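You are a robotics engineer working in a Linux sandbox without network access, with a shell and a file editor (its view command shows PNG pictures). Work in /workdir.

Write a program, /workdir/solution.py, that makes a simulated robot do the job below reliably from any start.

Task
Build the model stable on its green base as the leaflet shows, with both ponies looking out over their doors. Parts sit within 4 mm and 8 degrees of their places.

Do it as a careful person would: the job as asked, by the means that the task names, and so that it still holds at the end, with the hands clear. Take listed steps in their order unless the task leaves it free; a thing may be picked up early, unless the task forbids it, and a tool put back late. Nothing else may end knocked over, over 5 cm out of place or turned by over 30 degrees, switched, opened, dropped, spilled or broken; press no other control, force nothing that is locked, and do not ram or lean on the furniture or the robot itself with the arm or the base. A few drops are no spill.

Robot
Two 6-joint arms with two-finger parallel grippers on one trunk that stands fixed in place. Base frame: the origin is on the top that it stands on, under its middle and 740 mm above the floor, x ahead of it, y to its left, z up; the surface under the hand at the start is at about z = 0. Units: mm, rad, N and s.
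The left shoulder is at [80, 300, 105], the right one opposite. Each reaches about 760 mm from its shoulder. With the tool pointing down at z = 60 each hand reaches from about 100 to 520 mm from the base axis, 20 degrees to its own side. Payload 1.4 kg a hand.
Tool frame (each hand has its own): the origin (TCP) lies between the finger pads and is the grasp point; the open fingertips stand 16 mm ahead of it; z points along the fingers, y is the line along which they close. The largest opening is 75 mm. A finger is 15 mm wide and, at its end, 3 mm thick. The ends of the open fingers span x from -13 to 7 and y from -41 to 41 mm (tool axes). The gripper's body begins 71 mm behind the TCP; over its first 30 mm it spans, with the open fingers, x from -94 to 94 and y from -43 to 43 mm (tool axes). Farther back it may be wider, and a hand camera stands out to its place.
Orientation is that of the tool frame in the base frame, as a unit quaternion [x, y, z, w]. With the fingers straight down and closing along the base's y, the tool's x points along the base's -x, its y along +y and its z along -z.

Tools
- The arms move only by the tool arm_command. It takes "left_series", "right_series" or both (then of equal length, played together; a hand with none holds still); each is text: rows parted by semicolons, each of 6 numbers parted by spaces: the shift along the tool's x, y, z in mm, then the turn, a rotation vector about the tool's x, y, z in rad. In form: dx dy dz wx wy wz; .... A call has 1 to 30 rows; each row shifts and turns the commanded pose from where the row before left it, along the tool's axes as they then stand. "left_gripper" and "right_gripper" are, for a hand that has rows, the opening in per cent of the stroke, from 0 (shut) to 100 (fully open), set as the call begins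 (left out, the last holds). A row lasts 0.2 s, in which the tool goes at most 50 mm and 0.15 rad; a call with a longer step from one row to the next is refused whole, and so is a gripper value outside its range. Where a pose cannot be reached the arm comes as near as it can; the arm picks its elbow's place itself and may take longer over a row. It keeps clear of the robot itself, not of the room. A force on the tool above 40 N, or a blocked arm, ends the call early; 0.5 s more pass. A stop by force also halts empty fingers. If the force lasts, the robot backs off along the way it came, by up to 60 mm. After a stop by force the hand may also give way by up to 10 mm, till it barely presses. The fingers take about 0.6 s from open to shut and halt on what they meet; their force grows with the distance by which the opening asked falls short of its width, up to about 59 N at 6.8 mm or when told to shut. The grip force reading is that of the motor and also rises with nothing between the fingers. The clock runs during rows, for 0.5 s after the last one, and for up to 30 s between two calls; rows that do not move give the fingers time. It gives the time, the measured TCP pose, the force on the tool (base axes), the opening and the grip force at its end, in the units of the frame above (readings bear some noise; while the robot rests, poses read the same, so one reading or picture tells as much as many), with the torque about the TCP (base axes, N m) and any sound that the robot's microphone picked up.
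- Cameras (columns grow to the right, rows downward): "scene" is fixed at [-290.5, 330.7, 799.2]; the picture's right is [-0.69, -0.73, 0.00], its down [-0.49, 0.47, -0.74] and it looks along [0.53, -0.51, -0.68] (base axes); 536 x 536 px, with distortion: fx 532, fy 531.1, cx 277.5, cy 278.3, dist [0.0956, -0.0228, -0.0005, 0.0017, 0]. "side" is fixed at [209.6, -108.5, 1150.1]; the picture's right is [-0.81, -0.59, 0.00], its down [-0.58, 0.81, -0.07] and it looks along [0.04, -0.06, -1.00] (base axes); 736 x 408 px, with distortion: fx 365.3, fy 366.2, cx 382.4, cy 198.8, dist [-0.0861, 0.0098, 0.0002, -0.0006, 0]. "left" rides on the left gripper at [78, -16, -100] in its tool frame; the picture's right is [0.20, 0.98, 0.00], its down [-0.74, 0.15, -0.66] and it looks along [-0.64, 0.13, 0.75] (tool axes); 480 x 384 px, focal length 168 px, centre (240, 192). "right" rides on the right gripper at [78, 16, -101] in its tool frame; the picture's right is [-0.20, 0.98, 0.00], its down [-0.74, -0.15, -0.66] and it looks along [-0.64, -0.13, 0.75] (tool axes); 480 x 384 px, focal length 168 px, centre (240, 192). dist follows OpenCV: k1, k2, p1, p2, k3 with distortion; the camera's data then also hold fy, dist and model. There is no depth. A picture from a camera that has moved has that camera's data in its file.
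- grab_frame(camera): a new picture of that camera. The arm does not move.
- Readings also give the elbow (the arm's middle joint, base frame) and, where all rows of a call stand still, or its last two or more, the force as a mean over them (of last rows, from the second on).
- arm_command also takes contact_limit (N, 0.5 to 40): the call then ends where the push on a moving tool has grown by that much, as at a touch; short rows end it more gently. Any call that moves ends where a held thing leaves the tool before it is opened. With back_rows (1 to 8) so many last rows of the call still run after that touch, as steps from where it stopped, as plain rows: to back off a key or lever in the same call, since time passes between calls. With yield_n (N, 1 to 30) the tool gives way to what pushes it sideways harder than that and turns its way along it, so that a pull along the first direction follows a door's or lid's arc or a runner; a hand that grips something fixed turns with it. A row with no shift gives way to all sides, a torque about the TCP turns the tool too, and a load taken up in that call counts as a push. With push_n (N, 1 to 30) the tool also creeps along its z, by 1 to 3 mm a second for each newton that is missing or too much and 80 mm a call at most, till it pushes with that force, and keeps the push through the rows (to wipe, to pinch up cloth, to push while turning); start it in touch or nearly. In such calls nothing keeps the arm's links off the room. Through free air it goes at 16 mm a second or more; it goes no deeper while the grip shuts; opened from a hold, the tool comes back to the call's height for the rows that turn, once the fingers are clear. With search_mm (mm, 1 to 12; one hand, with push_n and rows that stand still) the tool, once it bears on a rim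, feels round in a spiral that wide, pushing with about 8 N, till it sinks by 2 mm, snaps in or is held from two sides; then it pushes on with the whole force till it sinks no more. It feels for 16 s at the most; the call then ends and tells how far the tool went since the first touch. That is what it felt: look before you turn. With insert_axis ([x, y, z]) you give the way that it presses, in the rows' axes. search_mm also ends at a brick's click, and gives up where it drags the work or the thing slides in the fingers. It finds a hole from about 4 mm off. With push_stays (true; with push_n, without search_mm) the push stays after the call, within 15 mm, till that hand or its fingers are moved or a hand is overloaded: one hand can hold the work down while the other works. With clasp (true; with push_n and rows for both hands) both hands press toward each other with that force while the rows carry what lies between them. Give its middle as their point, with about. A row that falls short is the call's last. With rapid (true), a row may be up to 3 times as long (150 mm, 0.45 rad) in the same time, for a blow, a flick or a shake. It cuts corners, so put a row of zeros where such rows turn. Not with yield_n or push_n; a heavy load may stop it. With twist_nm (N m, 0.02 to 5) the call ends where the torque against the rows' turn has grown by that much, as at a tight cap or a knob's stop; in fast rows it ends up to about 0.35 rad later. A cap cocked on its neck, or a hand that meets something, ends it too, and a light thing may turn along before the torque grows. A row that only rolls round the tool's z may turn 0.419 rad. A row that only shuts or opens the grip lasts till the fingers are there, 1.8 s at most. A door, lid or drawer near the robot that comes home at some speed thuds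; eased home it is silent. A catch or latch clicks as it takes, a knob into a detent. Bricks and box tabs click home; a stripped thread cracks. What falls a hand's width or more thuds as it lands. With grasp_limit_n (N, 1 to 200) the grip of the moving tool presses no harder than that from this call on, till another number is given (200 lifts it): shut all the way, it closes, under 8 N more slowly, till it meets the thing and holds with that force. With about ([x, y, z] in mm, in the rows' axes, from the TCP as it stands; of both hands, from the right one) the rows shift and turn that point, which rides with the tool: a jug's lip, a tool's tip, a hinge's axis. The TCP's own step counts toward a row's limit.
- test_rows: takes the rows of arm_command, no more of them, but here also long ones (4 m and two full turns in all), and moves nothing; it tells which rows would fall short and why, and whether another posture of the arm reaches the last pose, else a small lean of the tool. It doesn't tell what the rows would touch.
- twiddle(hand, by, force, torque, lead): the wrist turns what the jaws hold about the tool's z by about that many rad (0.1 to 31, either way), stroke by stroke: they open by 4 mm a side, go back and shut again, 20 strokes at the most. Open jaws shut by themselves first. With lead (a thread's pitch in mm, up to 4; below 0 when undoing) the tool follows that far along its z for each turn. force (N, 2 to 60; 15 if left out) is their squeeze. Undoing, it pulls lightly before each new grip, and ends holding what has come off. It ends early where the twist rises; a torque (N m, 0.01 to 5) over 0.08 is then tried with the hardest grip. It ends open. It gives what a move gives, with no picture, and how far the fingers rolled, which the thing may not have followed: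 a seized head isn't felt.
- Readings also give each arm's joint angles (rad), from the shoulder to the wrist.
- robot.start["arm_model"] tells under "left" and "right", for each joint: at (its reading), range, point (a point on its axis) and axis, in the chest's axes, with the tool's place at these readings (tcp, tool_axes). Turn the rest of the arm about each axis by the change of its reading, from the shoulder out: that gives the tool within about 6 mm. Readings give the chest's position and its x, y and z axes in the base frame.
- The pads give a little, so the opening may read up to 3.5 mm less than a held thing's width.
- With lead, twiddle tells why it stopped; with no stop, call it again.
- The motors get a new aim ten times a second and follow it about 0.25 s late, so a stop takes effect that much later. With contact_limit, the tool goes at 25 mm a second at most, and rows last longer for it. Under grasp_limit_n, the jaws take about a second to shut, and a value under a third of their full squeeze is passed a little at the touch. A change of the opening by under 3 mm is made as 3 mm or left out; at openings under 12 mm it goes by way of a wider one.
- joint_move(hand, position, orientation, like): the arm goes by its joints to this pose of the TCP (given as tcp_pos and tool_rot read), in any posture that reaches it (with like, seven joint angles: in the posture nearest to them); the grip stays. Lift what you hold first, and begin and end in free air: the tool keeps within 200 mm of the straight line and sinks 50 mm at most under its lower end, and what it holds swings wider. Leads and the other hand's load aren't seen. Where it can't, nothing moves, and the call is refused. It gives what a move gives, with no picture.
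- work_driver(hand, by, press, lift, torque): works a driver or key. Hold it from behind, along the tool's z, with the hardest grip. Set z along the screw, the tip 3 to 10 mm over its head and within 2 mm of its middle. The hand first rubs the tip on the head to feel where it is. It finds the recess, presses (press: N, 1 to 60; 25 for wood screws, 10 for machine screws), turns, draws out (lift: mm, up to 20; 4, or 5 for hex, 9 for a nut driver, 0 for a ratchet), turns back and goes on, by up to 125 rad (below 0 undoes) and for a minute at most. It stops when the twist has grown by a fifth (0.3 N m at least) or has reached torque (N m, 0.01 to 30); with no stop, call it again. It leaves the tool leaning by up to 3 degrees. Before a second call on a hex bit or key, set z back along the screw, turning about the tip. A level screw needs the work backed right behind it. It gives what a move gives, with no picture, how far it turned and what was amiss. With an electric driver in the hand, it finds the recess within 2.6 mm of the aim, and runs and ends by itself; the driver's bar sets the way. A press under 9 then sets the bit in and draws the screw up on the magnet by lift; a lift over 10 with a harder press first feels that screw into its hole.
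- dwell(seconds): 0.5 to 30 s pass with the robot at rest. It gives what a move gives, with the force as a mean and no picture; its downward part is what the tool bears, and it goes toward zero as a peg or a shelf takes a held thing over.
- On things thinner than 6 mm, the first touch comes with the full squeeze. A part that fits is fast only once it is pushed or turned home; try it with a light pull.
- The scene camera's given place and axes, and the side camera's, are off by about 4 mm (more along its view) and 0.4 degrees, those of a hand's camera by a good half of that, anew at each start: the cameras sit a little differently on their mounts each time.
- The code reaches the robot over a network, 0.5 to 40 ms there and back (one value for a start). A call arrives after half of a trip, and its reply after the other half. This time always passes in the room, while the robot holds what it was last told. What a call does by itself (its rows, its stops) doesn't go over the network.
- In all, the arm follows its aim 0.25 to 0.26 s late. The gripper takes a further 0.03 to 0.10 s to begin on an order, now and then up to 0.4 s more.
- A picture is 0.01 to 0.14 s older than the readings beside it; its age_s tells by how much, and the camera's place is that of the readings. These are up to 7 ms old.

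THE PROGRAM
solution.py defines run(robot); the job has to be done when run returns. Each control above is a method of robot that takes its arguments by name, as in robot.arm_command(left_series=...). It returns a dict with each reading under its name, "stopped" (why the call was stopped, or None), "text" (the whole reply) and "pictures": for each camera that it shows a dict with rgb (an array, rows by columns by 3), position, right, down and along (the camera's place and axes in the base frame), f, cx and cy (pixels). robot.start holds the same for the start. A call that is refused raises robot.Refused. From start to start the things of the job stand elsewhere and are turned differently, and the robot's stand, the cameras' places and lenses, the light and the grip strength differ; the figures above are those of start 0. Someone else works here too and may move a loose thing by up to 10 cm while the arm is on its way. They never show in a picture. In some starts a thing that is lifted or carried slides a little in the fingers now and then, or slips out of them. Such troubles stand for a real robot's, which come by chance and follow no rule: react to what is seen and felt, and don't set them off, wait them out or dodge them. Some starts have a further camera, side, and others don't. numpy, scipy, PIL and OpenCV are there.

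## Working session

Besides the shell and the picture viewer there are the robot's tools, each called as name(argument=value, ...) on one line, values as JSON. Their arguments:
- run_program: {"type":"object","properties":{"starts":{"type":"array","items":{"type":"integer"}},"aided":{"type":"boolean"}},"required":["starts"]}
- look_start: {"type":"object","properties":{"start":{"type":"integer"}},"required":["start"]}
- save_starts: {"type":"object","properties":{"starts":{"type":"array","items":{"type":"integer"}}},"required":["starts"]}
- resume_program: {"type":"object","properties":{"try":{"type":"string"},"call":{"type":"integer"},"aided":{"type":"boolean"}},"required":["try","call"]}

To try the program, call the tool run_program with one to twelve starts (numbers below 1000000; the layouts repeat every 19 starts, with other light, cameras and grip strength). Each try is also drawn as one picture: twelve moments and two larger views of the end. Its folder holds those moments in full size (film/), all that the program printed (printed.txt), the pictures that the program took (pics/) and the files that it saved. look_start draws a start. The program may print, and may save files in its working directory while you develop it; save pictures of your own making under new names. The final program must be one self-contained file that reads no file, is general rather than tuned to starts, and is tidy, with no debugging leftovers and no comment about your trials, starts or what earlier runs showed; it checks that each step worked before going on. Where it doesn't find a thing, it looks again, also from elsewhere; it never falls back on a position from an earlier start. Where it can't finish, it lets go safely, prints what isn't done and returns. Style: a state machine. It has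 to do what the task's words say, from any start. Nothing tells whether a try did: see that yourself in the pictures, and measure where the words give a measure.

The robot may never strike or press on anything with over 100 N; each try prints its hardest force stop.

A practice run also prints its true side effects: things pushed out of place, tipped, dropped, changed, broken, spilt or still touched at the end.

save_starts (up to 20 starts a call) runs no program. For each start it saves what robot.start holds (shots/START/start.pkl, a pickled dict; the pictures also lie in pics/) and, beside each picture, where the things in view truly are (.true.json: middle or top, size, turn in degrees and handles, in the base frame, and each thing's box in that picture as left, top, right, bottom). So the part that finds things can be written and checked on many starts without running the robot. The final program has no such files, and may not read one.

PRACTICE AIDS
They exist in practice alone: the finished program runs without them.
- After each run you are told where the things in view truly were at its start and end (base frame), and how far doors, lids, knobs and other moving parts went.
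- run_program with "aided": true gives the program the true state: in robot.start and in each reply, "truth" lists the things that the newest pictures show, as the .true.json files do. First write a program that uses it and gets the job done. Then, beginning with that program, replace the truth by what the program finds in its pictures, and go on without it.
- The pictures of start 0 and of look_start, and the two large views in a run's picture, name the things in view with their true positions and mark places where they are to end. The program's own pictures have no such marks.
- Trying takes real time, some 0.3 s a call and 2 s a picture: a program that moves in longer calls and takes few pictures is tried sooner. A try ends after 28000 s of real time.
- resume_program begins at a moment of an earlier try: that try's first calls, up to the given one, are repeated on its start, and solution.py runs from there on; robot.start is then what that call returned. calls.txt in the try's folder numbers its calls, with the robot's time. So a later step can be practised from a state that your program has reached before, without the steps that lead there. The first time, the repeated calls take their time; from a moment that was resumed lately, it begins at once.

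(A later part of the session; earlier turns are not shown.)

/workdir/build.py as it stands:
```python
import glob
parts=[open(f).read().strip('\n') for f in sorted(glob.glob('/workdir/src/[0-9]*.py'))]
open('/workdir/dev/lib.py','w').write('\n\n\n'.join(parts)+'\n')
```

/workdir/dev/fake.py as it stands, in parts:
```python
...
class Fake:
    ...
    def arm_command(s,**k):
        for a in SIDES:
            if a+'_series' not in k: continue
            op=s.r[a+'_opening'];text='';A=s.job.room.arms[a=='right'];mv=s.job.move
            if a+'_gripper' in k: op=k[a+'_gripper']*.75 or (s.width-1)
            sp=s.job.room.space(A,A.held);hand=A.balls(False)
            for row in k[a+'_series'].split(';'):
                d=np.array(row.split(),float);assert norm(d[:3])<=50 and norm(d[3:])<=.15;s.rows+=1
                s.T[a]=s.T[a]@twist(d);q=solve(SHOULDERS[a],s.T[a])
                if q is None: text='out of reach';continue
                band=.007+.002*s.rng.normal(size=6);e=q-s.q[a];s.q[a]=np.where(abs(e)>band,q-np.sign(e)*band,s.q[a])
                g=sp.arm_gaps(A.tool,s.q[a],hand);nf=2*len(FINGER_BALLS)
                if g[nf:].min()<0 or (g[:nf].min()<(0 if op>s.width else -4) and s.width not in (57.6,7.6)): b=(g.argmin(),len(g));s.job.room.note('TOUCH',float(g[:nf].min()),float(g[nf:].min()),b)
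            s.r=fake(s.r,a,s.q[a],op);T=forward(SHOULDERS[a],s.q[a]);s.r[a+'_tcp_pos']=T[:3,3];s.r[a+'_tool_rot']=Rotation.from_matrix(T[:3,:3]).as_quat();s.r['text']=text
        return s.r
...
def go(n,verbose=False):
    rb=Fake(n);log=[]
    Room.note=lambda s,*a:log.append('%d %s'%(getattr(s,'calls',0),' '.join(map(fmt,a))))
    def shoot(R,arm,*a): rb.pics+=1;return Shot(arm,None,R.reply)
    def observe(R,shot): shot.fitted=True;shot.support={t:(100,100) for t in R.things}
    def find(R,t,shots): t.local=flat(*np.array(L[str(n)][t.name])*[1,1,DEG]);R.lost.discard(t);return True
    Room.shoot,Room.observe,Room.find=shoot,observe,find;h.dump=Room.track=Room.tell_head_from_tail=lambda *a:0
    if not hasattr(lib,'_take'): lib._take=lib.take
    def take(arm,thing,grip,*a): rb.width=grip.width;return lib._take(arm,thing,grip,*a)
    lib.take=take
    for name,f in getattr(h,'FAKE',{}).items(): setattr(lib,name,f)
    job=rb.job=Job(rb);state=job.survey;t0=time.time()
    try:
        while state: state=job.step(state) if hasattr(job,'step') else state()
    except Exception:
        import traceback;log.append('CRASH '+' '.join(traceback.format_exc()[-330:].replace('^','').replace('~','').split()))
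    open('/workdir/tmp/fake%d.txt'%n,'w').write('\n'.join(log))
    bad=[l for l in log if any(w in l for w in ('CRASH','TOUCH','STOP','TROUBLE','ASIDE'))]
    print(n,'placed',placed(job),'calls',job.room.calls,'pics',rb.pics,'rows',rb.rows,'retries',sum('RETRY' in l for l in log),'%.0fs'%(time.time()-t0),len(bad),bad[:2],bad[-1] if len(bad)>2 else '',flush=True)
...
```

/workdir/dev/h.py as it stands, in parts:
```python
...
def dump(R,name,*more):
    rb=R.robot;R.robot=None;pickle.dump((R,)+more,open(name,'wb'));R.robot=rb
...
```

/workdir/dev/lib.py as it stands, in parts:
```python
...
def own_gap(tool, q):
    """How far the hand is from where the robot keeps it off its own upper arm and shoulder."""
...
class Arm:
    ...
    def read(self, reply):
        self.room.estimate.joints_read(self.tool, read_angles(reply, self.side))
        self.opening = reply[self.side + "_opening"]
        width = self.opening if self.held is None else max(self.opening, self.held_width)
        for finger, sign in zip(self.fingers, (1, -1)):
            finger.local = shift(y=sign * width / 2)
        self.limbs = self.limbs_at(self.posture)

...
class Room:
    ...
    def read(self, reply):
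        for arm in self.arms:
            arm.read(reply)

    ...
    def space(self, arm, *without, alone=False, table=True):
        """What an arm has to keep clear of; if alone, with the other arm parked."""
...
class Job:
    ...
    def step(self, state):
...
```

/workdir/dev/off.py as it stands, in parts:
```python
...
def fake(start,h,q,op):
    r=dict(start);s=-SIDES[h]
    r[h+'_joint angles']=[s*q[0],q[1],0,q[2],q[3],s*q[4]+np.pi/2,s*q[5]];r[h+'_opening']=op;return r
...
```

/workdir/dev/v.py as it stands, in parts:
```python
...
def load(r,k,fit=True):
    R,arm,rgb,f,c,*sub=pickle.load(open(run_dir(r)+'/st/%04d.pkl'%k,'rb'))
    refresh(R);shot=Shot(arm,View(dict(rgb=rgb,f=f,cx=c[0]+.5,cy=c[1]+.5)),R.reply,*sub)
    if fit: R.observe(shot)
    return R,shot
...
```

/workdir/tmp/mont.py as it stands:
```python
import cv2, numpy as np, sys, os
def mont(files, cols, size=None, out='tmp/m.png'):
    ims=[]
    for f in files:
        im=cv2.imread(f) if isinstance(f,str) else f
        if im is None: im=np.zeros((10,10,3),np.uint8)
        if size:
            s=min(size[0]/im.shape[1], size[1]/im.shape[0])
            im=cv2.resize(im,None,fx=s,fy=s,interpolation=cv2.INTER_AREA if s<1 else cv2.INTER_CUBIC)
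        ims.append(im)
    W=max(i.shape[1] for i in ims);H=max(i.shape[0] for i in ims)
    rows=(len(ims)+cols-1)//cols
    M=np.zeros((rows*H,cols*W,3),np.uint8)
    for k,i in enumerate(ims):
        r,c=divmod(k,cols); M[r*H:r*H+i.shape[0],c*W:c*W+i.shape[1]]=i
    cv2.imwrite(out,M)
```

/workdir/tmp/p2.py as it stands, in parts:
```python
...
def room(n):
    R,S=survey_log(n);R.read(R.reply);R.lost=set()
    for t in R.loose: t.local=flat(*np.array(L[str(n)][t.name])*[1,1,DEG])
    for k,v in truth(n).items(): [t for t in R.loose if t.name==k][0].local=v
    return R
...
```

```bash
cd /workdir && cat src/80_handling.py src/90_job.py
```

```text
# ---------------------------------------------------------------- looking for things

def survey(room):
    """Looks over the table with both hands' cameras and seeks what is lost."""
    shots = []
    for arm in room.arms:
        if arm.tool.world[2, 3] < 150 and not room.known():
            reach, bearing = norm((arm.tool.world[:3, 3] - arm.tool.shoulder)[:2]), arm.posture[0] * SIDES[arm.side] / DEG
            arm.slide(arm.station(reach, 180, 15, bearing), arm.station(200, 185, 9, bearing), step=20)
            arm.grip(30)
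        room.use(arm)
        jitter = room.estimate.random.uniform(-12, 12) * bool(room.known())
        for reach, height, tilt, bearings in ((200, 185, 9, (-45, -5, 35, 72)), (220, 268, 28, (-40, 10, 60))):
            for bearing in bearings:
                with contextlib.suppress(NoWay):
                    arm.travel(arm.station(reach, height, tilt, bearing + jitter))
                    shots.append(room.shoot(arm))
        arm.park()
    for thing in room.loose * 2:
        if thing in room.lost and room.find(thing, shots) and thing in (room.panel_rack, room.roof, room.leaflet):
            for shot in shots:
                room.observe(shot)
    for shot in shots:
        room.observe(shot)
    room.read(room.reply)


def inspect(room, thing, arm=None):
    """Has a close look at a thing. If it is not where it was thought to be, seeks it, also from elsewhere."""
    arm, whole, shots = room.use(arm or room.nearest_arm(thing)), thing.chain()[-1], []
    for viewpoint in itertools.islice(arm.viewpoints(apply(thing.world, thing.shape.corners.mean(0))), 3):
        arm.travel(viewpoint)
        shots.append(shot := room.shoot(arm, thing, 3))
        room.refit(shot, whole, 12 * room.ON_TABLE)
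        room.note("inspect", thing, *shot.outline(thing), *shot.outline(*room.family(whole)))
        if thing in room.ponies:
            room.tell_head_from_tail(thing, shots)
        if thing.parent is room.panel_rack:
            for panel in room.family(room.panel_rack):
                if panel is not room.panel_rack and shot.share(panel) < 0.6 and shot.outline(panel)[0] > 20:
                    room.refit(shot, panel, (0.5, 0.5, 0, 0.07, 0, 0.005))
        if shot.share(*room.family(whole)) > 0.45:
            return
    room.note("SEEK", whole)
    room.lost.add(whole)
    if not room.find(whole, shots):
        raise Trouble(f"the {whole.name} is not where it was")


# ---------------------------------------------------------------- handling parts

def take(arm, thing, grip):
    """Goes to a thing with open fingers, looking as it goes, and shuts them on it. Tells its pose in the hand."""
    room, kind = arm.room, thing.kind
    arm.withdraw()
    arm.grip(grip.width + 2 * kind.room)
    entry = Planner(room, thing).way_in(arm, grip, thing.world, kind.room)
    if entry is None:
        raise Trouble(f"there is no way to the {thing.name}")
    back = entry[:3, 3] - (thing.world @ grip.pose)[:3, 3]
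    arm.travel(entry)
    shot = arm.look(thing, 1.5)
    for part in (1, 0.5, 0, 0):
        if shot.belies(*room.family(thing.chain()[-1])):
            raise Trouble(f"the {thing.name} is not where it was")
        arm.slide(pose(p=part * back) @ thing.world @ grip.pose, step=8)
        shot = arm.look(thing, 0.3)
        miss = untwist(inverse(arm.tool.world) @ thing.world @ grip.pose)
        room.note("take", thing, inverse(thing.world @ grip.pose) @ pose(p=-part * back) @ arm.tool.world, *shot.outline(thing), *shot.outline(*room.family(thing.chain()[-1])))
        if not part and norm(miss[:3]) < 3:
            break
    if norm(miss[:3]) > 5:
        raise Trouble(f"the fingers do not get to the {thing.name}")
    arm.grip(0, grasp_limit_n=kind.force)
    arm.send([arm.command] * 3)
    room.note("opening %.1f" % arm.opening)
    if abs(arm.opening - grip.width + 1) > 3:
        raise Trouble(f"the fingers missed the {thing.name}")
    return twist(miss * (1, 0, 1, 0, 1, 0)) @ inverse(grip.pose)


def pick_up(move):
    """Takes a thing and draws it out of its seat."""
    arm, thing, room = move.arm, move.thing, move.arm.room
    out, source = pose(p=(10 + (thing.seat.depth if thing.seat else 0)) * thing.world[:3, 2]), thing.parent
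    in_hand = take(arm, thing, move.grip)
    room.estimate.put(thing, arm.tool, in_hand, (1, 0.4, 1, 0.015, 0.02, 0.015), own_axes=False)
    arm.held, arm.held_width, thing.seat = thing, move.grip.width, None
    arm.slide(out @ arm.tool.world, step=5, free=False)
    shot = arm.look(source, 1)
    room.note("in hand", thing, thing.local @ move.grip.pose, *shot.outline(thing), "opening %.1f" % arm.opening)


def slide_base(move):
    """Drags the base over the table, pulling the farther the more it lags."""
    arm, base, goal, room = move.arm, move.thing, move.seat.world, move.arm.room
    take(arm, base, move.grip)
    aim = arm.tool.world
    for _ in range(3):
        held, start, aim = inverse(arm.tool.world) @ base.world, aim, goal @ inverse(base.world) @ aim
        arm.slide(aim, start=start, step=6, free=False)
        room.stand(base, arm.tool.world @ held, 4)
        arm.look(base)
        room.note("drag", base, inverse(goal) @ base.world)
        distance, angle = apart(base.world, goal)
        if distance < 5 and angle < 2 * DEG:
            break
    arm.release()
    arm.withdraw()
    arm.look(base, 3)


def let_go(move):
    """Opens the fingers, which leaves the thing in its seat."""
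    arm, thing, seat, room = move.arm, move.thing, move.seat, move.arm.room
    arm.release()
    if seat.parent is None:
        room.stand(thing, thing.world, 2)
    else:
        thing.seat = seat
        room.estimate.put(thing, seat.parent, seat.local, np.zeros(6))
    arm.withdraw()


def sits_well(arm, thing):
    """Looks whether a thing sits in its seat."""
    room, seat = arm.room, thing.seat
    room.estimate.put(thing, seat.parent, seat.local, (1, 1, 1, 0.02, 0.02, 0.02))
    shot = arm.look(thing, 1)
    room.track(shot, thing, np.diag([1, 1, 2 + thing.kind.drop / 3, 0, 0, 0]))
    room.refit(shot, thing, (2, 2, 3, 0.05, 0.05, 0.05))
    room.note("left", thing, inverse(seat.world) @ thing.world, *shot.outline(thing))
    distance, angle = apart(seat.world, thing.world)
    if distance > 3 or angle > 6 * DEG or shot.belies(thing):
        return False
    if thing.kind is not ROOF:
        room.estimate.put(thing, seat.parent, seat.local, (0.3, 0.3, 0.1, 0.003, 0.003, 0.01))
    return True


class Insertion:
    """Sets the held thing into a seat. It is tipped so that one corner dips in first, that corner is pushed into
    the seat's corner, and there the thing is righted while it goes down."""
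    HOVER, PUSH, ATTEMPTS = 5.0, 0.6, 5

    def __init__(self, move):
        self.arm, self.room, self.thing, self.seat, self.turn = move.arm, move.arm.room, move.thing, move.seat, move.turn
        self.foot, self.signs = self.thing.kind.foot, np.array(move.corner)
        self.corner, self.square = np.r_[self.signs * self.foot.half, 0], self.signs.all()
        self.inset, self.dip = self.foot.inset, self.foot.dip
        self.posts = [self.room.occupant(socket) for socket in self.seat.between]

    @property
    def rim(self):
        """The thing's pose when its foot is level with the rim, or with the tops of the posts."""
        if self.posts:
            return span(*(apply(post.world, POST_HEIGHT * UP) for post in self.posts)) @ rot_z(self.turn)
        return self.seat.world @ rot_z(self.turn) @ shift(z=self.seat.depth)

    def hand(self, inset, height, tipped=1.0):
        """The tool's pose with the low corner that far inside its place and that high over the rim."""
        return self.rim @ self.foot.tipped(self.signs, inset, height, tipped) @ inverse(self.thing.local)

    def miss(self):
        """How far the low corner is inside its place along x and y, how high it is, and how far the other end is off
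        to the side."""
        relative, inward = inverse(self.rim) @ self.thing.world, np.where(self.signs, -self.foot.sense * self.signs, 1)
        x, y, z = (apply(relative, self.corner) - self.corner) * np.r_[inward, 1]
        return x, y, z, apply(relative, -self.corner)[1] + self.corner[1]

    def measure(self, label):
        self.arm.look(self.seat.parent, 0.5)
        self.room.note(label, np.array(self.miss()), untwist(inverse(self.rim) @ self.thing.world)[3:] / DEG)
        return self.miss()

    def check_hold(self):
        """Looks whether the thing has slid in the fingers, and whether its seat is still there."""
        room, parent = self.room, self.seat.parent
        for post in self.posts:
            room.estimate.loosen(post, (0, 0, 0, 0.008, 0.008, 0))
        if parent is room.roof:
            room.estimate.loosen(room.roof, (1, 1, 0.5, 0.005, 0.005, 0.005))
        shot = room.shoot(self.arm, parent, 2)
        room.refit(shot, self.thing, (4, 0.2, 4, 0.005, 0.08, 0.005), own_axes=False)
        room.note("hold", self.thing.local, *shot.outline(self.thing), *shot.outline(*room.family(parent)))
        if shot.belies(*room.family(parent)):
            raise Trouble(f"the {parent.name} is not where it was")

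    def aim(self):
        """Brings the low corner over its way in."""
        for _ in range(5):
            self.arm.slide(self.hand(self.inset, self.HOVER), step=4)
            x, y, z, aside = self.measure("hover")
            x, y = (x, y) - self.inset * abs(self.signs)
            if self.square:
                good = max(abs(x), abs(y)) < 2
            else:
                good = max(abs(x) / 2, abs(y), abs(aside)) < 0.8 or not self.seat.depth
            if good and abs(z - self.HOVER) < 2.5:
                break

    def cornered(self, height, tipped=1.0):
        """The goal that keeps the low corner pushed into the seat's corner."""
        if not self.square:
            return self.hand(-2.5, height, tipped)
        force = self.rim[:3, :2] @ self.signs * self.foot.sense * self.PUSH
        return self.arm.pressing(self.hand(0, height, tipped), apply(self.rim, self.corner), force)

    def enter(self):
        """Tries to get the foot in and tells whether it is."""
        arm, depth = self.arm, self.seat.depth
        arm.slide(self.hand(self.inset, -self.dip), step=3, free=False)
        self.measure("dip")
        arm.slide(self.hand(0, -self.dip), last := self.cornered(-self.dip), step=2, free=False)
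        x, y, z, _ = self.measure("push")
        if self.square and min(x, y) < -4 + self.foot.sense:
            self.dip += 1.2
            return False
        if z > 0.5:
            return False
        deep = min(depth + 2.5, 10)
        arm.slide(self.cornered(-min(self.dip + 3 * self.square + 1, deep)), self.cornered(-deep, 0),
                  step=3, start=last, free=False)
        x, y, z, aside = self.measure("righted")
        middle = (inverse(self.rim) @ self.thing.world)[2, 3]
        if depth < 6:
            return middle < -1.2 and max(abs(x), abs(y), abs(aside)) < 0.8 - 0.6 * middle
        return max(z, 2 * middle - z) < -4

    def lower(self):
        """Takes the thing down to where it is let go, easing it where it sticks. Tells whether it got there."""
        self.posts, guided = [], bool(self.seat.between)
        bottom = -self.seat.depth + (self.thing.kind.drop if guided else 0) - 1
        for height in [*np.arange(-40, bottom + 5, -35), bottom]:
            for _ in range(3):
                self.arm.slide(self.hand(0, height, 0), step=5, free=False)
                z = self.measure("lower")[2]
                if z < height + 5:
                    break
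                self.room.note("STICKS")
                self.arm.slide(self.hand(0, z + 3, 0), step=4, free=False)
            else:
                return guided and z < -50
        return True

    def lift(self):
        height = max(-self.miss()[2], 0) + self.HOVER + 2
        self.arm.slide(shift(z=height) @ self.arm.tool.world, step=4, free=False)

    def run(self):
        self.room.note("signs", self.signs)
        heights = self.HOVER + np.array([5, 1] if self.posts else [15, 10, 5, 1])
        starts = [self.hand(self.inset, height) for height in heights]
        self.arm.travel(next((T for T in starts if solve(self.arm.tool.shoulder, T, 0.01) is not None), starts[-1]))
        for _ in range(self.ATTEMPTS):
            self.check_hold()
            self.aim()
            if (not self.seat.depth or self.enter()) and self.lower():
                return
            self.room.note("RETRY")
            self.posts = [self.room.occupant(socket) for socket in self.seat.between]
            self.lift()
        raise Trouble(f"the {self.thing.name} does not go in")
# ---------------------------------------------------------------- the job

class Job:
    """The state machine. Each state is a method that does one step and returns the next state, or None at the end."""
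    PATIENCE = 8

    def __init__(self, robot):
        self.room = Room(robot)
        self.goal = self.thing = self.move = None
        self.arranged, self.troubles, self.setbacks = False, [], 0

    def run(self):
        state = self.survey
        while state:
            state = self.step(state)

    def step(self, state):
        try:
            return state()
        except Trouble as trouble:
            self.room.note("TROUBLE", trouble)
            self.troubles.append(str(trouble))
            if state == self.give_up:
                return self.report
            return self.recover if len(self.troubles) < self.PATIENCE else self.give_up

    @property
    def carrier(self):
        return next((arm for arm in self.room.arms if arm.held), None)

    def survey(self):
        """Finds all that is lost."""
        room = self.room
        survey(room)
        needed = room.lost - {room.leaflet}
        if needed:
            raise Trouble("not found: " + ", ".join(sorted(thing.name for thing in needed)))
        return self.onward()

    def onward(self):
        if not self.arranged:
            return self.arrange
        return self.place if self.carrier else self.plan if self.goal else self.choose

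    def arrange(self):
        """Slides the base to where there is room to build on it."""
        inspect(self.room, self.room.base)
        self.move = base_move(self.room) if len(self.troubles) < 4 else None
        if self.move:
            self.room.use(self.move.arm)
            slide_base(self.move)
        self.arranged = True
        return self.choose

    def choose(self):
        """Takes up the next place of the leaflet's steps, the farthest first, and a part for it."""
        room = self.room
        shoulder = room.nearest_arm(room.base).tool.shoulder
        free = next(filter(None, map(room.vacant, room.steps)), None)
        if free is None:
            return self.finish
        self.goal, self.troubles = max(free, key=lambda seat: norm(seat.world[:3, 3] - shoulder)), []
        spare = [thing for thing in room.things if thing.kind is self.goal.kind and room.base not in thing.chain()]
        self.thing = min(spare, key=lambda thing: norm(thing.world[:3, 3] - shoulder))
        return self.plan

    def plan(self):
        self.move = None
        inspect(self.room, self.thing)
        self.move = move = Planner(self.room, self.thing).next_move(self.goal)
        if move is None:
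            raise Trouble(f"no hand can bring the {self.thing.name} to its place")
        self.room.note("=====", self.thing, self.goal.local[:2, 3], move.arm.side, move.seat is self.goal, inverse(move.grip.pose), move.cost)
        return self.pick

    def pick(self):
        self.room.use(self.move.arm)
        self.setbacks = 0
        pick_up(self.move)
        return self.place

    def place(self):
        """Sets the part in. If it keeps failing with this hold, sets it aside to be taken anew."""
        arm, planner = self.room.use(self.carrier), Planner(self.room, self.thing)
        move = planner.onward(arm, [self.move.seat] * (self.setbacks < 2))
        move = move or planner.onward(arm, planner.resting_places(self.goal))
        if move is None:
            raise Trouble(f"there is no place for the {self.thing.name}")
        if move.seat is not self.move.seat:
            self.room.note("ASIDE")
        self.move = move
        Insertion(move).run()
        let_go(move)
        return self.check

    def check(self):
        """Makes sure that the part sits in its seat, with a second look from elsewhere if it does not seem to."""
        arm, thing, seat = self.move.arm, self.thing, self.move.seat
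        if seat.parent is not None and not sits_well(arm, thing):
            for viewpoint in itertools.islice(arm.viewpoints(apply(seat.world, thing.shape.corners.mean(0))), 1):
                arm.travel(viewpoint)
            if not sits_well(arm, thing):
                thing.seat = Seat(thing.kind, seat.parent, thing.local, seat.depth, seat.between)
                raise Trouble(f"the {thing.name} does not sit well")
        return self.choose if seat is self.goal else self.plan

    def recover(self):
        """Frees the hands from whatever they touch and looks again."""
        room, move = self.room, self.move
        if move:
            move.thing.failures.append(move)
        self.setbacks += 1
        for arm in room.arms:
            if arm.held and arm.opening < EMPTY:
                room.lose(arm.held)
                arm.held = None
            if arm.shut and not arm.held:
                arm.release()
            arm.withdraw()
        if room.lost - {room.leaflet}:
            return self.survey
        if self.carrier and move.seat.parent:
            inspect(room, move.seat.parent, self.carrier)
        return self.onward()

    def give_up(self):
        """Sets down what is held and clears the hands."""
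        room, arm = self.room, self.carrier
        if arm and arm.opening > EMPTY:
            arm.withdraw()
            planner = Planner(room, arm.held)
            move = planner.onward(arm, planner.resting_places(self.goal))
            with contextlib.suppress(Trouble):
                if move:
                    Insertion(move).run()
                    let_go(move)
        for arm in room.arms:
            if arm.shut:
                arm.release()
        return self.finish

    def finish(self):
        with contextlib.suppress(Trouble):
            self.room.use(None)
        return self.report

    def report(self):
        missing = [seat.kind.name for step in self.room.steps for seat in self.room.vacant(step)]
        print(f"Not in place: {', '.join(missing)} ({self.troubles[-1]})." if missing else "The stable is built.")


def run(robot):
    Job(robot).run()
```

```bash
cd /workdir && cat dev/h.py dev/v.py dev/off.py
```

```text
# development harness: logging, checkpoints
import sys,os,pickle,time,glob
sys.path.insert(0,'/workdir/dev');sys.path.insert(0,'/workdir/tmp')
from lib import *
import lib
np.set_printoptions(precision=1,suppress=True,linewidth=170)
def d6(T): return untwist(T)*[1,1,1,1/DEG,1/DEG,1/DEG]
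def xyh(T): return np.r_[T[:2,3],heading(T)/DEG]
def fmt(a):
    if isinstance(a,Frame): return a.name
    if isinstance(a,np.ndarray) and a.shape==(4,4): return '['+' '.join('%.1f'%v for v in d6(a))+']'
    if isinstance(a,np.ndarray): return '['+' '.join('%.1f'%v for v in a.ravel())+']'
    if isinstance(a,float): return '%.2f'%a
    return str(a)
def note(self,*a):
    with open('log.txt','a') as f: f.write('%d %s\n'%(getattr(self,'calls',0),' '.join(map(fmt,a))))
Room.note=note
_call=Room.call
def call(self,control,**a):
    r=_call(self,control,**a);self.calls=getattr(self,'calls',0)+1
    if r.get('stopped') or 'out of reach' in r.get('text',''): self.note('STOP',r['stopped'],' '.join(l for l in r['text'].split('\n') if not l.startswith(('left_','right_','time','chest')))[:250])
    t=r.get('text','')
    if control=='grab_frame' and r.get('truth'):
        with open('truth.pkl','ab') as f: pickle.dump((self.calls,r['truth']),f)
    for l in t.split('\n'):
        if 'sound' in l.lower() or 'heard' in l.lower(): self.note('SOUND',l[:150])
    return r
Room.call=call
def dump(R,name,*more):
    rb=R.robot;R.robot=None;pickle.dump((R,)+more,open(name,'wb'));R.robot=rb
_shoot=Room.shoot
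def shoot(R,arm,*a):
    shot=_shoot(R,arm,*a);os.makedirs('st',exist_ok=True);dump(R,'st/%04d.pkl'%R.calls,shot.arm,shot.view.rgb.astype('u1'),shot.view.focal,shot.view.centre,shot.subject)
    return shot
Room.shoot=shoot
def look(self,*a):
    R=self.room;shot=R.shoot(self,*a);R.observe(shot)
    if not shot.fitted: R.note('UNFITTED')
    return shot
Arm.look=look
def refresh(R):
    kinds={k.name:k for k in [BASE,POST,WALL,DIVIDER,DOOR,ROOF,TROUGH,*PONIES,VANE,LEAFLET,POST_RACK,PANEL_RACK]}
    for t in R.things: t.kind=kinds[t.kind.name];t.shape=t.kind.shape;vars(t).setdefault('failures',[])
    for a in R.arms: vars(a).setdefault('shut',bool(a.held))
    for s in R.rack_seats+[t.seat for t in R.things if t.seat]: s.kind=kinds[s.kind.name]
    for old,new in zip(sum(R.steps,[]),sum(stable_seats(R.base,R.roof),[])):
        between=old.between;vars(old).update(vars(new));old.between=between
    R.table.shape=TABLE_SHAPE;R.trunk.shape=TRUNK_SHAPE
    for a in R.arms:
        for f,sh in zip(a.fingers,FINGER_SHAPES): f.shape=sh
        for L in (a.limbs,a.parked_limbs):
            for f,sh in zip(L,LIMBS.values()): f.shape=sh
    return R
TABLE_SHAPE=Shape().box((-100, -1500, -20), (700, 1500, 0), "table").done();TRUNK_SHAPE=trunk_shape();FINGER_SHAPES=[finger_shape(1),finger_shape(-1)]
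def drive(robot,resume=None,until=None):
    """runs the job with a checkpoint before each state; resume=(run dir, call)"""
    if robot.start['time']>0:
        resume=[f for f in glob.glob('/workdir/runs/*_start%s/ck*_%.1f.pkl'%(os.getcwd().split('start')[-1],robot.start['time'])) if os.getcwd() not in f]
        R,job,name=pickle.load(open(sorted(resume)[-1],'rb'));R.robot=robot;refresh(R);state=getattr(job,name)
        for k,v in dict(arranged=True,troubles=[],setbacks=0,thing=job.move and job.move.thing).items(): vars(job).setdefault(k,v)
    else: job=Job(robot);state=job.survey
    def hook(state):
        R=job.room;dump(R,'ck%d_%.1f.pkl'%(getattr(R,'calls',0),R.reply['time']),job,state.__name__);R.note('>',state.__name__)
        if until and until(job,state.__name__): raise SystemExit
    job.hook=hook
    try:
        while state:
            del job.hook;hook(state);job.hook=None
            state=job.step(state) if hasattr(job,'step') else state()
    except SystemExit: pass
    except Exception:
        import traceback;job.room.note('CRASH',traceback.format_exc()[-700:])
    return job
def placed(job): return sum(job.room.base in t.chain()[1:] for t in job.room.things)
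# offline viewing of saved looks
import sys,os
os.environ.setdefault('OPENBLAS_NUM_THREADS','1')
sys.path.insert(0,'/workdir/dev');sys.path.insert(0,'/workdir/tmp')
from h import *
from mont import mont
Room.note=lambda s,*a:print(*map(fmt,a))
def run_dir(r): return r if '/' in str(r) else sorted(glob.glob('/workdir/runs/%s*'%r))[0]
def looks(r): return sorted(int(os.path.basename(f)[:4]) for f in glob.glob(run_dir(r)+'/st/*.pkl'))
def load(r,k,fit=True):
    R,arm,rgb,f,c,*sub=pickle.load(open(run_dir(r)+'/st/%04d.pkl'%k,'rb'))
    refresh(R);shot=Shot(arm,View(dict(rgb=rgb,f=f,cx=c[0]+.5,cy=c[1]+.5)),R.reply,*sub)
    if fit: R.observe(shot)
    return R,shot
def overlay(R,shot,sc=2,crop=None,label='',wire=(),dots=True,at=None,size=100):
    arm,view=shot.arm,shot.view;R.read(shot.reply)
    if at is not None:
        u,v=view.project(apply(inverse(arm.camera.world),at));w,h=(size,size) if np.isscalar(size) else size
        crop=(int(np.clip(u-w/2,0,480-w)),int(np.clip(v-h/2,0,384-h)),w,h)
    x,y,w,h=crop or (0,0,480,270)
    im=cv2.resize(view.rgb[y:y+h,x:x+w,::-1].astype('u1'),None,fx=sc,fy=sc,interpolation=cv2.INTER_CUBIC)
    P=lambda uv:tuple(np.round(((uv-(x,y)+.5)*sc-.5)*8).astype(int).tolist())
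    if dots:
      edges=R.estimate.expected_edges(view,arm.camera,R.known()+arm.fingers,[R.table,arm.limbs[-1]]+R.robot_parts(arm))
      if len(edges.item):
        edges.scan(2);off,q=edges.locate(np.zeros(len(edges.item)),1.5)
        for uv,o,g in zip(view.project(edges.points),off,q):
            cv2.circle(im,P(uv),7,(255,0,255) if abs(o)<1 and g>.25 else (255,255,0),-1,cv2.LINE_AA,3)
    for f in wire:
        E=apply(inverse(arm.camera.world)@f.world,f.shape.edges)
        for a,b in E[(E[:,:,2]>10).all(1)]: cv2.line(im,P(view.project(a)),P(view.project(b)),(0,0,255),1,cv2.LINE_AA,3)
    cv2.putText(im,str(label),(5,20),0,.6,(255,0,0),2);return im
def kind(R,k): return [t for t in R.things if t.kind.name==k]
def rectify(shot,T,x0,x1,z0,z1,sc=6,grid=10,label=''):
    """picture on the x-z plane of T"""
    X,Z=np.meshgrid(np.arange(x0,x1,1/sc),np.arange(z1,z0,-1/sc))
    uv=shot.view.project(apply(inverse(shot.arm.camera.world)@T,np.dstack([X,0*X,Z]))).astype('f4')
    im=cv2.remap(shot.view.rgb[...,::-1].astype('u1'),uv,None,cv2.INTER_CUBIC).copy()
    for x in range(int(np.ceil(x0/grid))*grid,x1,grid):
        for z in range(int(np.ceil(z0/grid))*grid,z1,grid): cv2.drawMarker(im,(int((x-x0)*sc),int((z1-z)*sc)),(255,0,0),0,5)
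        cv2.putText(im,str(x),(int((x-x0)*sc)-8,im.shape[0]-3),0,.35,(255,0,0))
    for z in range(int(np.ceil(z0/grid))*grid,z1,grid): cv2.putText(im,str(z),(0,int((z1-z)*sc)+3),0,.35,(255,0,0))
    cv2.putText(im,str(label),(25,15),0,.5,(0,0,255),1);return im
import functools
@functools.cache
def raw(r,k):
    R,arm,rgb,f,c=pickle.load(open(run_dir(r)+'/st/%04d.pkl'%k,'rb'))[:5]
    return arm.side,R.reply,View(dict(rgb=rgb,f=f,cx=c[0]+.5,cy=c[1]+.5))
def replay(R,r,ks):
    for k in ks:
        side,reply,view=raw(r,k);R.reply=reply;shot=Shot(R.arms[side=='right'],view,reply);R.observe(shot);shot.k=k
        yield shot
def fit_score(R,shot,thing):
    arm=shot.arm;known=R.known()+arm.fingers
    e=R.estimate.expected_edges(shot.view,arm.camera,known,[R.table,arm.limbs[-1]]);e.scan(3);off,q=e.locate(np.zeros(len(e.item)),2.5)
    m=(e.item==known.index(thing));return np.array([(np.clip(2*q[m],0,1)*np.exp(-off[m]**2/.5)).sum(),m.sum()])
@functools.cache
def truths(r):
    out={};f=open(run_dir(r)+'/truth.pkl','rb')
    try:
        while True: k,t=pickle.load(f);out[k]=t['things'] if isinstance(t,dict) else t
    except EOFError: return out
NAMES={'stable base':('base',8),'grooved post':('post',58.5),'red wall':('wall',50),'stall divider':('divider',50),'green half door':('door',28),'brown pony':('brown pony',39),'grey pony':('grey pony',39),'toy trough':('trough',10),'stable roof':('roof',35)}
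def true_of(r,k,thing):
    c=[t for t in truths(r).get(k,[]) if NAMES.get(t['name'],(t['name'],0))[0]==thing.name]
    if not c: return None
    mid=apply(thing.world,(5.5*('pony' in thing.name),0,NAMES.get(c[0]['name'],(0,0))[1]));t=min(c,key=lambda t:norm(t['centre']-mid))
    return t,mid
def err(r,k,R,thing):
    x=true_of(r,k,thing)
    if x is None: return '-'
    t,mid=x;p=360/thing.kind.turns
    return 'true %s yaw %s tilt %s | est-true %s %.1f'%(t['centre'],t['yaw'],t.get('tilt'),fmt(mid-t['centre']),(heading(thing.world)/DEG-t['yaw']+p/2)%p-p/2)
# offline helpers on the survey logs
import sys,glob,pickle,time,os
os.environ.setdefault('OPENBLAS_NUM_THREADS','1')
sys.path.insert(0,'/workdir/dev');sys.path.insert(0,'/workdir/tmp')
from lib import *
from truth import truth
from mont import mont
np.set_printoptions(precision=1,suppress=True,linewidth=170)
ALL=[n for n in range(19) if n!=15]
def down(p,yaw,tilt): return shift(*p)@rot_z(yaw)@rot_y(np.pi-tilt)
def d6(T): return untwist(T)*[1,1,1,1/DEG,1/DEG,1/DEG]
def xyh(T): return np.r_[T[:2,3],heading(T)/DEG]
def fake(start,h,q,op):
    r=dict(start);s=-SIDES[h]
    r[h+'_joint angles']=[s*q[0],q[1],0,q[2],q[3],s*q[4]+np.pi/2,s*q[5]];r[h+'_opening']=op;return r
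class Rb: pass
def survey_log(n):
    L=pickle.load(open(glob.glob('/workdir/runs/01[345]_start%d/survey.pkl'%n)[0],'rb'))
    st=pickle.load(open('/workdir/shots/%d/start.pkl'%n,'rb'));st={k:v for k,v in st.items() if k!='pictures'};out=[];r=st
    if n==7: L=[L[i] for i in (0,1,2,3,6,7,8,9,10,11,12,15,16,17)]
    rb=Rb();rb.start=st;R=Room(rb)
    for i,(h,q,op,p) in enumerate(L):
        if i==7: r=fake(r,'left',solve(SHOULDERS['left'],shift(60,300)@rot_z(60*DEG)@down((200,0,200),0,15*DEG)),30)
        r=fake(r,h,q,op);out.append(Shot(R.arms[h=='right'],View(p),r));out[-1].i=i
    R.reply=fake(r,'right',solve(SHOULDERS['right'],shift(60,-300)@rot_z(-60*DEG)@down((200,0,200),0,15*DEG)),30)
    return R,out
def overlay(R,shot,sc=2,crop=None,label='',allpts=False):
    arm,view=shot.arm,shot.view;R.read(shot.reply)
    edges=R.estimate.expected_edges(view,arm.camera,R.known()+arm.fingers,[R.table,arm.limbs[-1]]+R.robot_parts(arm))
    im=cv2.resize(view.rgb[...,::-1].astype('u1'),None,fx=sc,fy=sc,interpolation=cv2.INTER_CUBIC)
    P=lambda uv:tuple(np.round(((uv+.5)*sc-.5)*8).astype(int).tolist())
    if len(edges.item):
        edges.scan(2);off,q=edges.locate(np.zeros(len(edges.item)),1.5)
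        for uv,o,g in zip(view.project(edges.points),off,q):
            cv2.circle(im,P(uv),6,(255,0,255) if abs(o)<1 and g>.25 else (255,255,0),-1,cv2.LINE_AA,3)
    for f in (allpts or []):
        E=apply(inverse(arm.camera.world)@f.world,f.shape.edges)
        for a,b in E[(E[:,:,2]>10).all(1)]: cv2.line(im,P(view.project(a)),P(view.project(b)),(0,0,255),1,cv2.LINE_AA,3)
    x,y,w,h=crop or (0,0,480,270);im=im[int(y*sc):int((y+h)*sc),int(x*sc):int((x+w)*sc)].copy();cv2.putText(im,str(label),(5,20),0,.7,(0,0,255),2);return im
```

```bash
cd /workdir
python - <<'E'
s=open('/workdir/dev/fake.py').read()
s=s.replace("if g[nf:].min()<0 or (g[:nf].min()<(0 if op>s.width else -4) and s.width not in (57.6,7.6)):","if g[nf:].min()<0 or (g[:nf].min()<(0 if op>s.width+1 else -4) and s.width not in (57.6,7.6)):")
open('/workdir/dev/fake.py','w').write(s)
E
python build.py; grep -v TOUCH tmp/fake0.txt | grep -E "=====|TROUBLE|ASIDE|drag" | head -20; grep -v TOUCH tmp/fake2.txt | grep -E "=====|TROUBLE|ASIDE|drag" | head; grep -v TOUCH tmp/fake18.txt | grep -E "=====|TROUBLE|ASIDE|drag" | head; for n in 9 11; do grep -v TOUCH tmp/fake$n.txt | grep -E "=====|TROUBLE|ASIDE|drag" | tail -12; done; grep TOUCH tmp/fake1.txt | head -5; python -c "
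import json
L=json.load(open('/workdir/tmp/layouts.json'))
for n in L: print(n,{k[:7]:[round(x) for x in v] for k,v in L[n].items()})"
```

```text
28 drag base [-1.8 -1.0 0.0 0.0 0.0 0.3]
32 ===== trough [55.0 -72.0] right True [0.0 0.0 24.5 -0.0 -180.0 -0.0] 3.59
51 TROUBLE no hand can bring the grey pony to its place
52 TROUBLE no hand can bring the grey pony to its place
53 TROUBLE no hand can bring the grey pony to its place
54 TROUBLE no hand can bring the grey pony to its place
55 TROUBLE no hand can bring the grey pony to its place
56 TROUBLE no hand can bring the grey pony to its place
57 TROUBLE no hand can bring the grey pony to its place
58 TROUBLE no hand can bring the grey pony to its place
28 drag base [1.4 1.1 0.0 0.0 0.0 -0.5]
33 TROUBLE no hand can bring the trough to its place
34 TROUBLE no hand can bring the trough to its place
35 TROUBLE no hand can bring the trough to its place
36 TROUBLE no hand can bring the trough to its place
37 TROUBLE no hand can bring the trough to its place
38 TROUBLE no hand can bring the trough to its place
39 TROUBLE no hand can bring the trough to its place
40 TROUBLE no hand can bring the trough to its place
28 drag base [0.5 -0.8 0.0 0.0 0.0 -0.1]
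33 ===== trough [55.0 -72.0] left True [4.3 0.0 24.1 -0.0 -170.0 -0.0] 3.35
54 ===== brown pony [-55.0 25.0] left True [4.0 -0.0 47.0 180.0 -0.0 -0.0] 2.22
77 TROUBLE no hand can bring the grey pony to its place
78 TROUBLE no hand can bring the grey pony to its place
79 TROUBLE no hand can bring the grey pony to its place
80 TROUBLE no hand can bring the grey pony to its place
81 TROUBLE no hand can bring the grey pony to its place
82 TROUBLE no hand can bring the grey pony to its place
83 TROUBLE no hand can bring the grey pony to its place
337 ===== wall [55.0 80.0] right True [12.8 0.0 55.7 -0.0 -163.0 -0.0] 3.88
360 ===== door [-55.0 -30.0] right True [41.8 0.0 32.4 -0.0 -150.0 -0.0] 5.26
384 ===== door [55.0 -30.0] right True [-14.5 0.0 48.4 -0.0 -163.0 -0.0] 5.15
405 ===== roof [0.0 25.0] right True [29.6 0.0 55.6 -0.0 -152.0 -0.0] 2.26
424 TROUBLE no hand can bring the vane to its place
425 TROUBLE no hand can bring the vane to its place
426 TROUBLE no hand can bring the vane to its place
427 TROUBLE no hand can bring the vane to its place
428 TROUBLE no hand can bring the vane to its place
429 TROUBLE no hand can bring the vane to its place
430 TROUBLE no hand can bring the vane to its place
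431 TROUBLE no hand can bring the vane to its place
384 ===== wall [55.0 80.0] right True [19.5 0.0 53.7 -0.0 -156.0 -0.0] 2.48
407 ===== door [-55.0 -30.0] right True [41.8 0.0 32.4 -0.0 -150.0 -0.0] 4.97
429 ===== door [55.0 -30.0] right True [49.1 0.0 33.5 -0.0 -144.0 -0.0] 4.69
453 ===== roof [0.0 25.0] right True [43.8 0.0 45.3 -0.0 -136.0 -0.0] 2.77
473 TROUBLE no hand can bring the vane to its place
474 TROUBLE no hand can bring the vane to its place
475 TROUBLE no hand can bring the vane to its place
476 TROUBLE no hand can bring the vane to its place
477 TROUBLE no hand can bring the vane to its place
478 TROUBLE no hand can bring the vane to its place
479 TROUBLE no hand can bring the vane to its place
480 TROUBLE no hand can bring the vane to its place
50 TOUCH -0.50 31.20 (np.int64(34), 112)
50 TOUCH -0.50 31.20 (np.int64(34), 112)
50 TOUCH -0.50 31.20 (np.int64(34), 112)
69 TOUCH -1.50 38.25 (np.int64(35), 112)
69 TOUCH -1.50 38.25 (np.int64(35), 112)
0 {'base': [254, -214, 2], 'panel r': [246, 65, -10], 'roof': [367, -515, -97], 'post ra': [449, 26, -87], 'leaflet': [540, -273, 0], 'trough': [190, -652, -11], 'brown p': [70, -602, 6], 'grey po': [115, -405, -142]}
1 {'base': [278, -263, -161], 'panel r': [270, 71, -9], 'roof': [500, -612, -110], 'post ra': [412, 130, -98], 'leaflet': [516, -224, 12], 'trough': [85, -504, -107], 'brown p': [234, -474, 30], 'grey po': [283, -582, 31]}
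2 {'base': [321, 209, -177], 'panel r': [239, 562, 12], 'roof': [360, -59, 89], 'post ra': [429, 590, -94], 'leaflet': [548, 217, 0], 'trough': [154, -222, 141], 'brown p': [123, -105, -121], 'grey po': [109, 38, 35]}
3 {'base': [361, -159, 177], 'panel r': [245, 163, -17], 'roof': [565, -510, 149], 'post ra': [454, 177, -100], 'leaflet': [546, -139, -2], 'trough': [265, -528, -158], 'brown p': [318, -428, -6], 'grey po': [193, -542, -74]}
4 {'base': [283, -317, 13], 'panel r': [221, -27, 22], 'roof': [538, -612, 34], 'post ra': [376, 9, -91], 'leaflet': [544, -180, 11], 'trough': [261, -528, -102], 'brown p': [126, -530, -57], 'grey po': [191, -664, -106]}
5 {'base': [270, 246, -89], 'panel r': [222, 585, 32], 'roof': [519, -49, 75], 'post ra': [457, 552, -104], 'leaflet': [548, 350, -3], 'trough': [219, -196, -64], 'brown p': [170, 66, 177], 'grey po': [350, 2, -165]}
6 {'base': [292, -253, -89], 'panel r': [254, 63, -3], 'roof': [532, -619, -60], 'post ra': [428, 118, -81], 'leaflet': [546, -194, -6], 'trough': [440, -345, 65], 'brown p': [189, -444, -77], 'grey po': [305, -589, 142]}
7 {'base': [415, -298, -92], 'panel r': [188, -39, 22], 'roof': [393, -633, -177], 'post ra': [364, 92, -94], 'leaflet': [564, -233, 2], 'trough': [324, -504, 97], 'brown p': [256, -411, -116], 'grey po': [217, -255, -42]}
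8 {'base': [279, 204, -86], 'panel r': [198, 509, 13], 'roof': [416, -161, 3], 'post ra': [337, 550, -86], 'leaflet': [523, 187, -2], 'trough': [116, -48, 18], 'brown p': [338, -12, -135], 'grey po': [88, 103, 176]}
9 {'base': [322, -256, 178], 'panel r': [163, 14, 12], 'roof': [418, -537, -85], 'post ra': [413, 47, -66], 'leaflet': [564, -337, -4], 'trough': [302, -732, 161], 'brown p': [151, -444, 101], 'grey po': [223, -552, -62]}
10 {'base': [334, -265, 88], 'panel r': [269, 75, 7], 'roof': [556, -638, -72], 'post ra': [447, 74, -107], 'leaflet': [558, -226, 2], 'trough': [89, -656, 76], 'brown p': [205, -493, -26], 'grey po': [348, -662, 38]}
11 {'base': [308, -241, -179], 'panel r': [280, 104, 8], 'roof': [451, -616, 35], 'post ra': [471, 74, -91], 'leaflet': [567, -184, -4], 'trough': [238, -653, 138], 'brown p': [496, -268, 90], 'grey po': [210, -514, 177]}
12 {'base': [272, -262, 11], 'panel r': [246, 34, 19], 'roof': [552, -619, -166], 'post ra': [443, 53, -94], 'leaflet': [552, -259, 1], 'trough': [296, -459, -103], 'brown p': [473, -288, 3], 'grey po': [275, -546, -121]}
13 {'base': [316, -250, -98], 'panel r': [295, 47, 1], 'roof': [550, -578, -42], 'post ra': [440, 92, -93], 'leaflet': [553, -199, 4], 'trough': [355, -644, 104], 'brown p': [293, -509, -81], 'grey po': [109, -464, -78]}
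14 {'base': [350, 222, -170], 'panel r': [250, 579, 22], 'roof': [526, -153, -134], 'post ra': [407, 541, -88], 'leaflet': [536, 272, 4], 'trough': [272, 10, -177], 'brown p': [178, -135, 126], 'grey po': [166, -21, -179]}
16 {'base': [355, -239, 180], 'panel r': [265, 42, -9], 'roof': [468, -621, 97], 'post ra': [419, 72, -81], 'leaflet': [542, -205, 9], 'trough': [173, -607, -9], 'brown p': [223, -478, -89], 'grey po': [164, -349, 90]}
17 {'base': [309, 168, -169], 'panel r': [196, 511, 17], 'roof': [345, -172, -97], 'post ra': [416, 561, -84], 'leaflet': [509, 246, -1], 'trough': [46, -115, 21], 'brown p': [167, -13, -12], 'grey po': [101, 87, -83]}
18 {'base': [292, 185, 179], 'panel r': [139, 522, 21], 'roof': [379, -179, -179], 'post ra': [335, 582, -80], 'leaflet': [463, 258, -5], 'trough': [361, -9, -35], 'brown p': [142, -10, 144], 'grey po': [142, -208, -120]}
```

```bash
cd /workdir && python - <<'E'
s=open('/workdir/dev/fake.py').read()
s=s.replace("        while state: state=job.step(state) if hasattr(job,'step') else state()\n","""        while state:
            state=job.step(state)
            if job.troubles and len(job.troubles)==1: job.room.robot=None;pickle.dump(job,open('/workdir/tmp/fakejob%d.pkl'%n,'wb'));job.room.robot=rb
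            if len(job.troubles)>2: break
""")
s=s.replace("sp=s.job.room.space(A,A.held)","sp=s.job.room.space(A,A.held,*([mv.thing] if mv and (A.shut or not A.held and a+'_gripper' in k) else []))")
open('/workdir/dev/fake.py','w').write(s)
E
(./r dev/fake.py 0,2,18 & ./r dev/fake.py 9,11; wait)
```

```text
0 placed 1 calls 53 pics 37 rows 467 retries 0 8s 3 ['51 TROUBLE no hand can bring the grey pony to its place', '52 TROUBLE no hand can bring the grey pony to its place'] 53 TROUBLE no hand can bring the grey pony to its place
9 placed 17 calls 426 pics 275 rows 3390 retries 0 17s 7 ['125 TOUCH -0.23 31.89 (np.int64(37), 112)', '402 TOUCH -1.18 20.55 (np.int64(60), 112)'] 426 TROUBLE no hand can bring the vane to its place
2 placed 0 calls 35 pics 24 rows 390 retries 0 10s 3 ['33 TROUBLE no hand can bring the trough to its place', '34 TROUBLE no hand can bring the trough to its place'] 35 TROUBLE no hand can bring the trough to its place
18 placed 2 calls 79 pics 50 rows 790 retries 0 9s 4 ['73 TOUCH -0.58 45.66 (np.int64(0), 112)', '77 TROUBLE no hand can bring the grey pony to its place'] 79 TROUBLE no hand can bring the grey pony to its place
11 placed 17 calls 475 pics 300 rows 3887 retries 0 22s 3 ['473 TROUBLE no hand can bring the vane to its place', '474 TROUBLE no hand can bring the vane to its place'] 475 TROUBLE no hand can bring the vane to its place
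```

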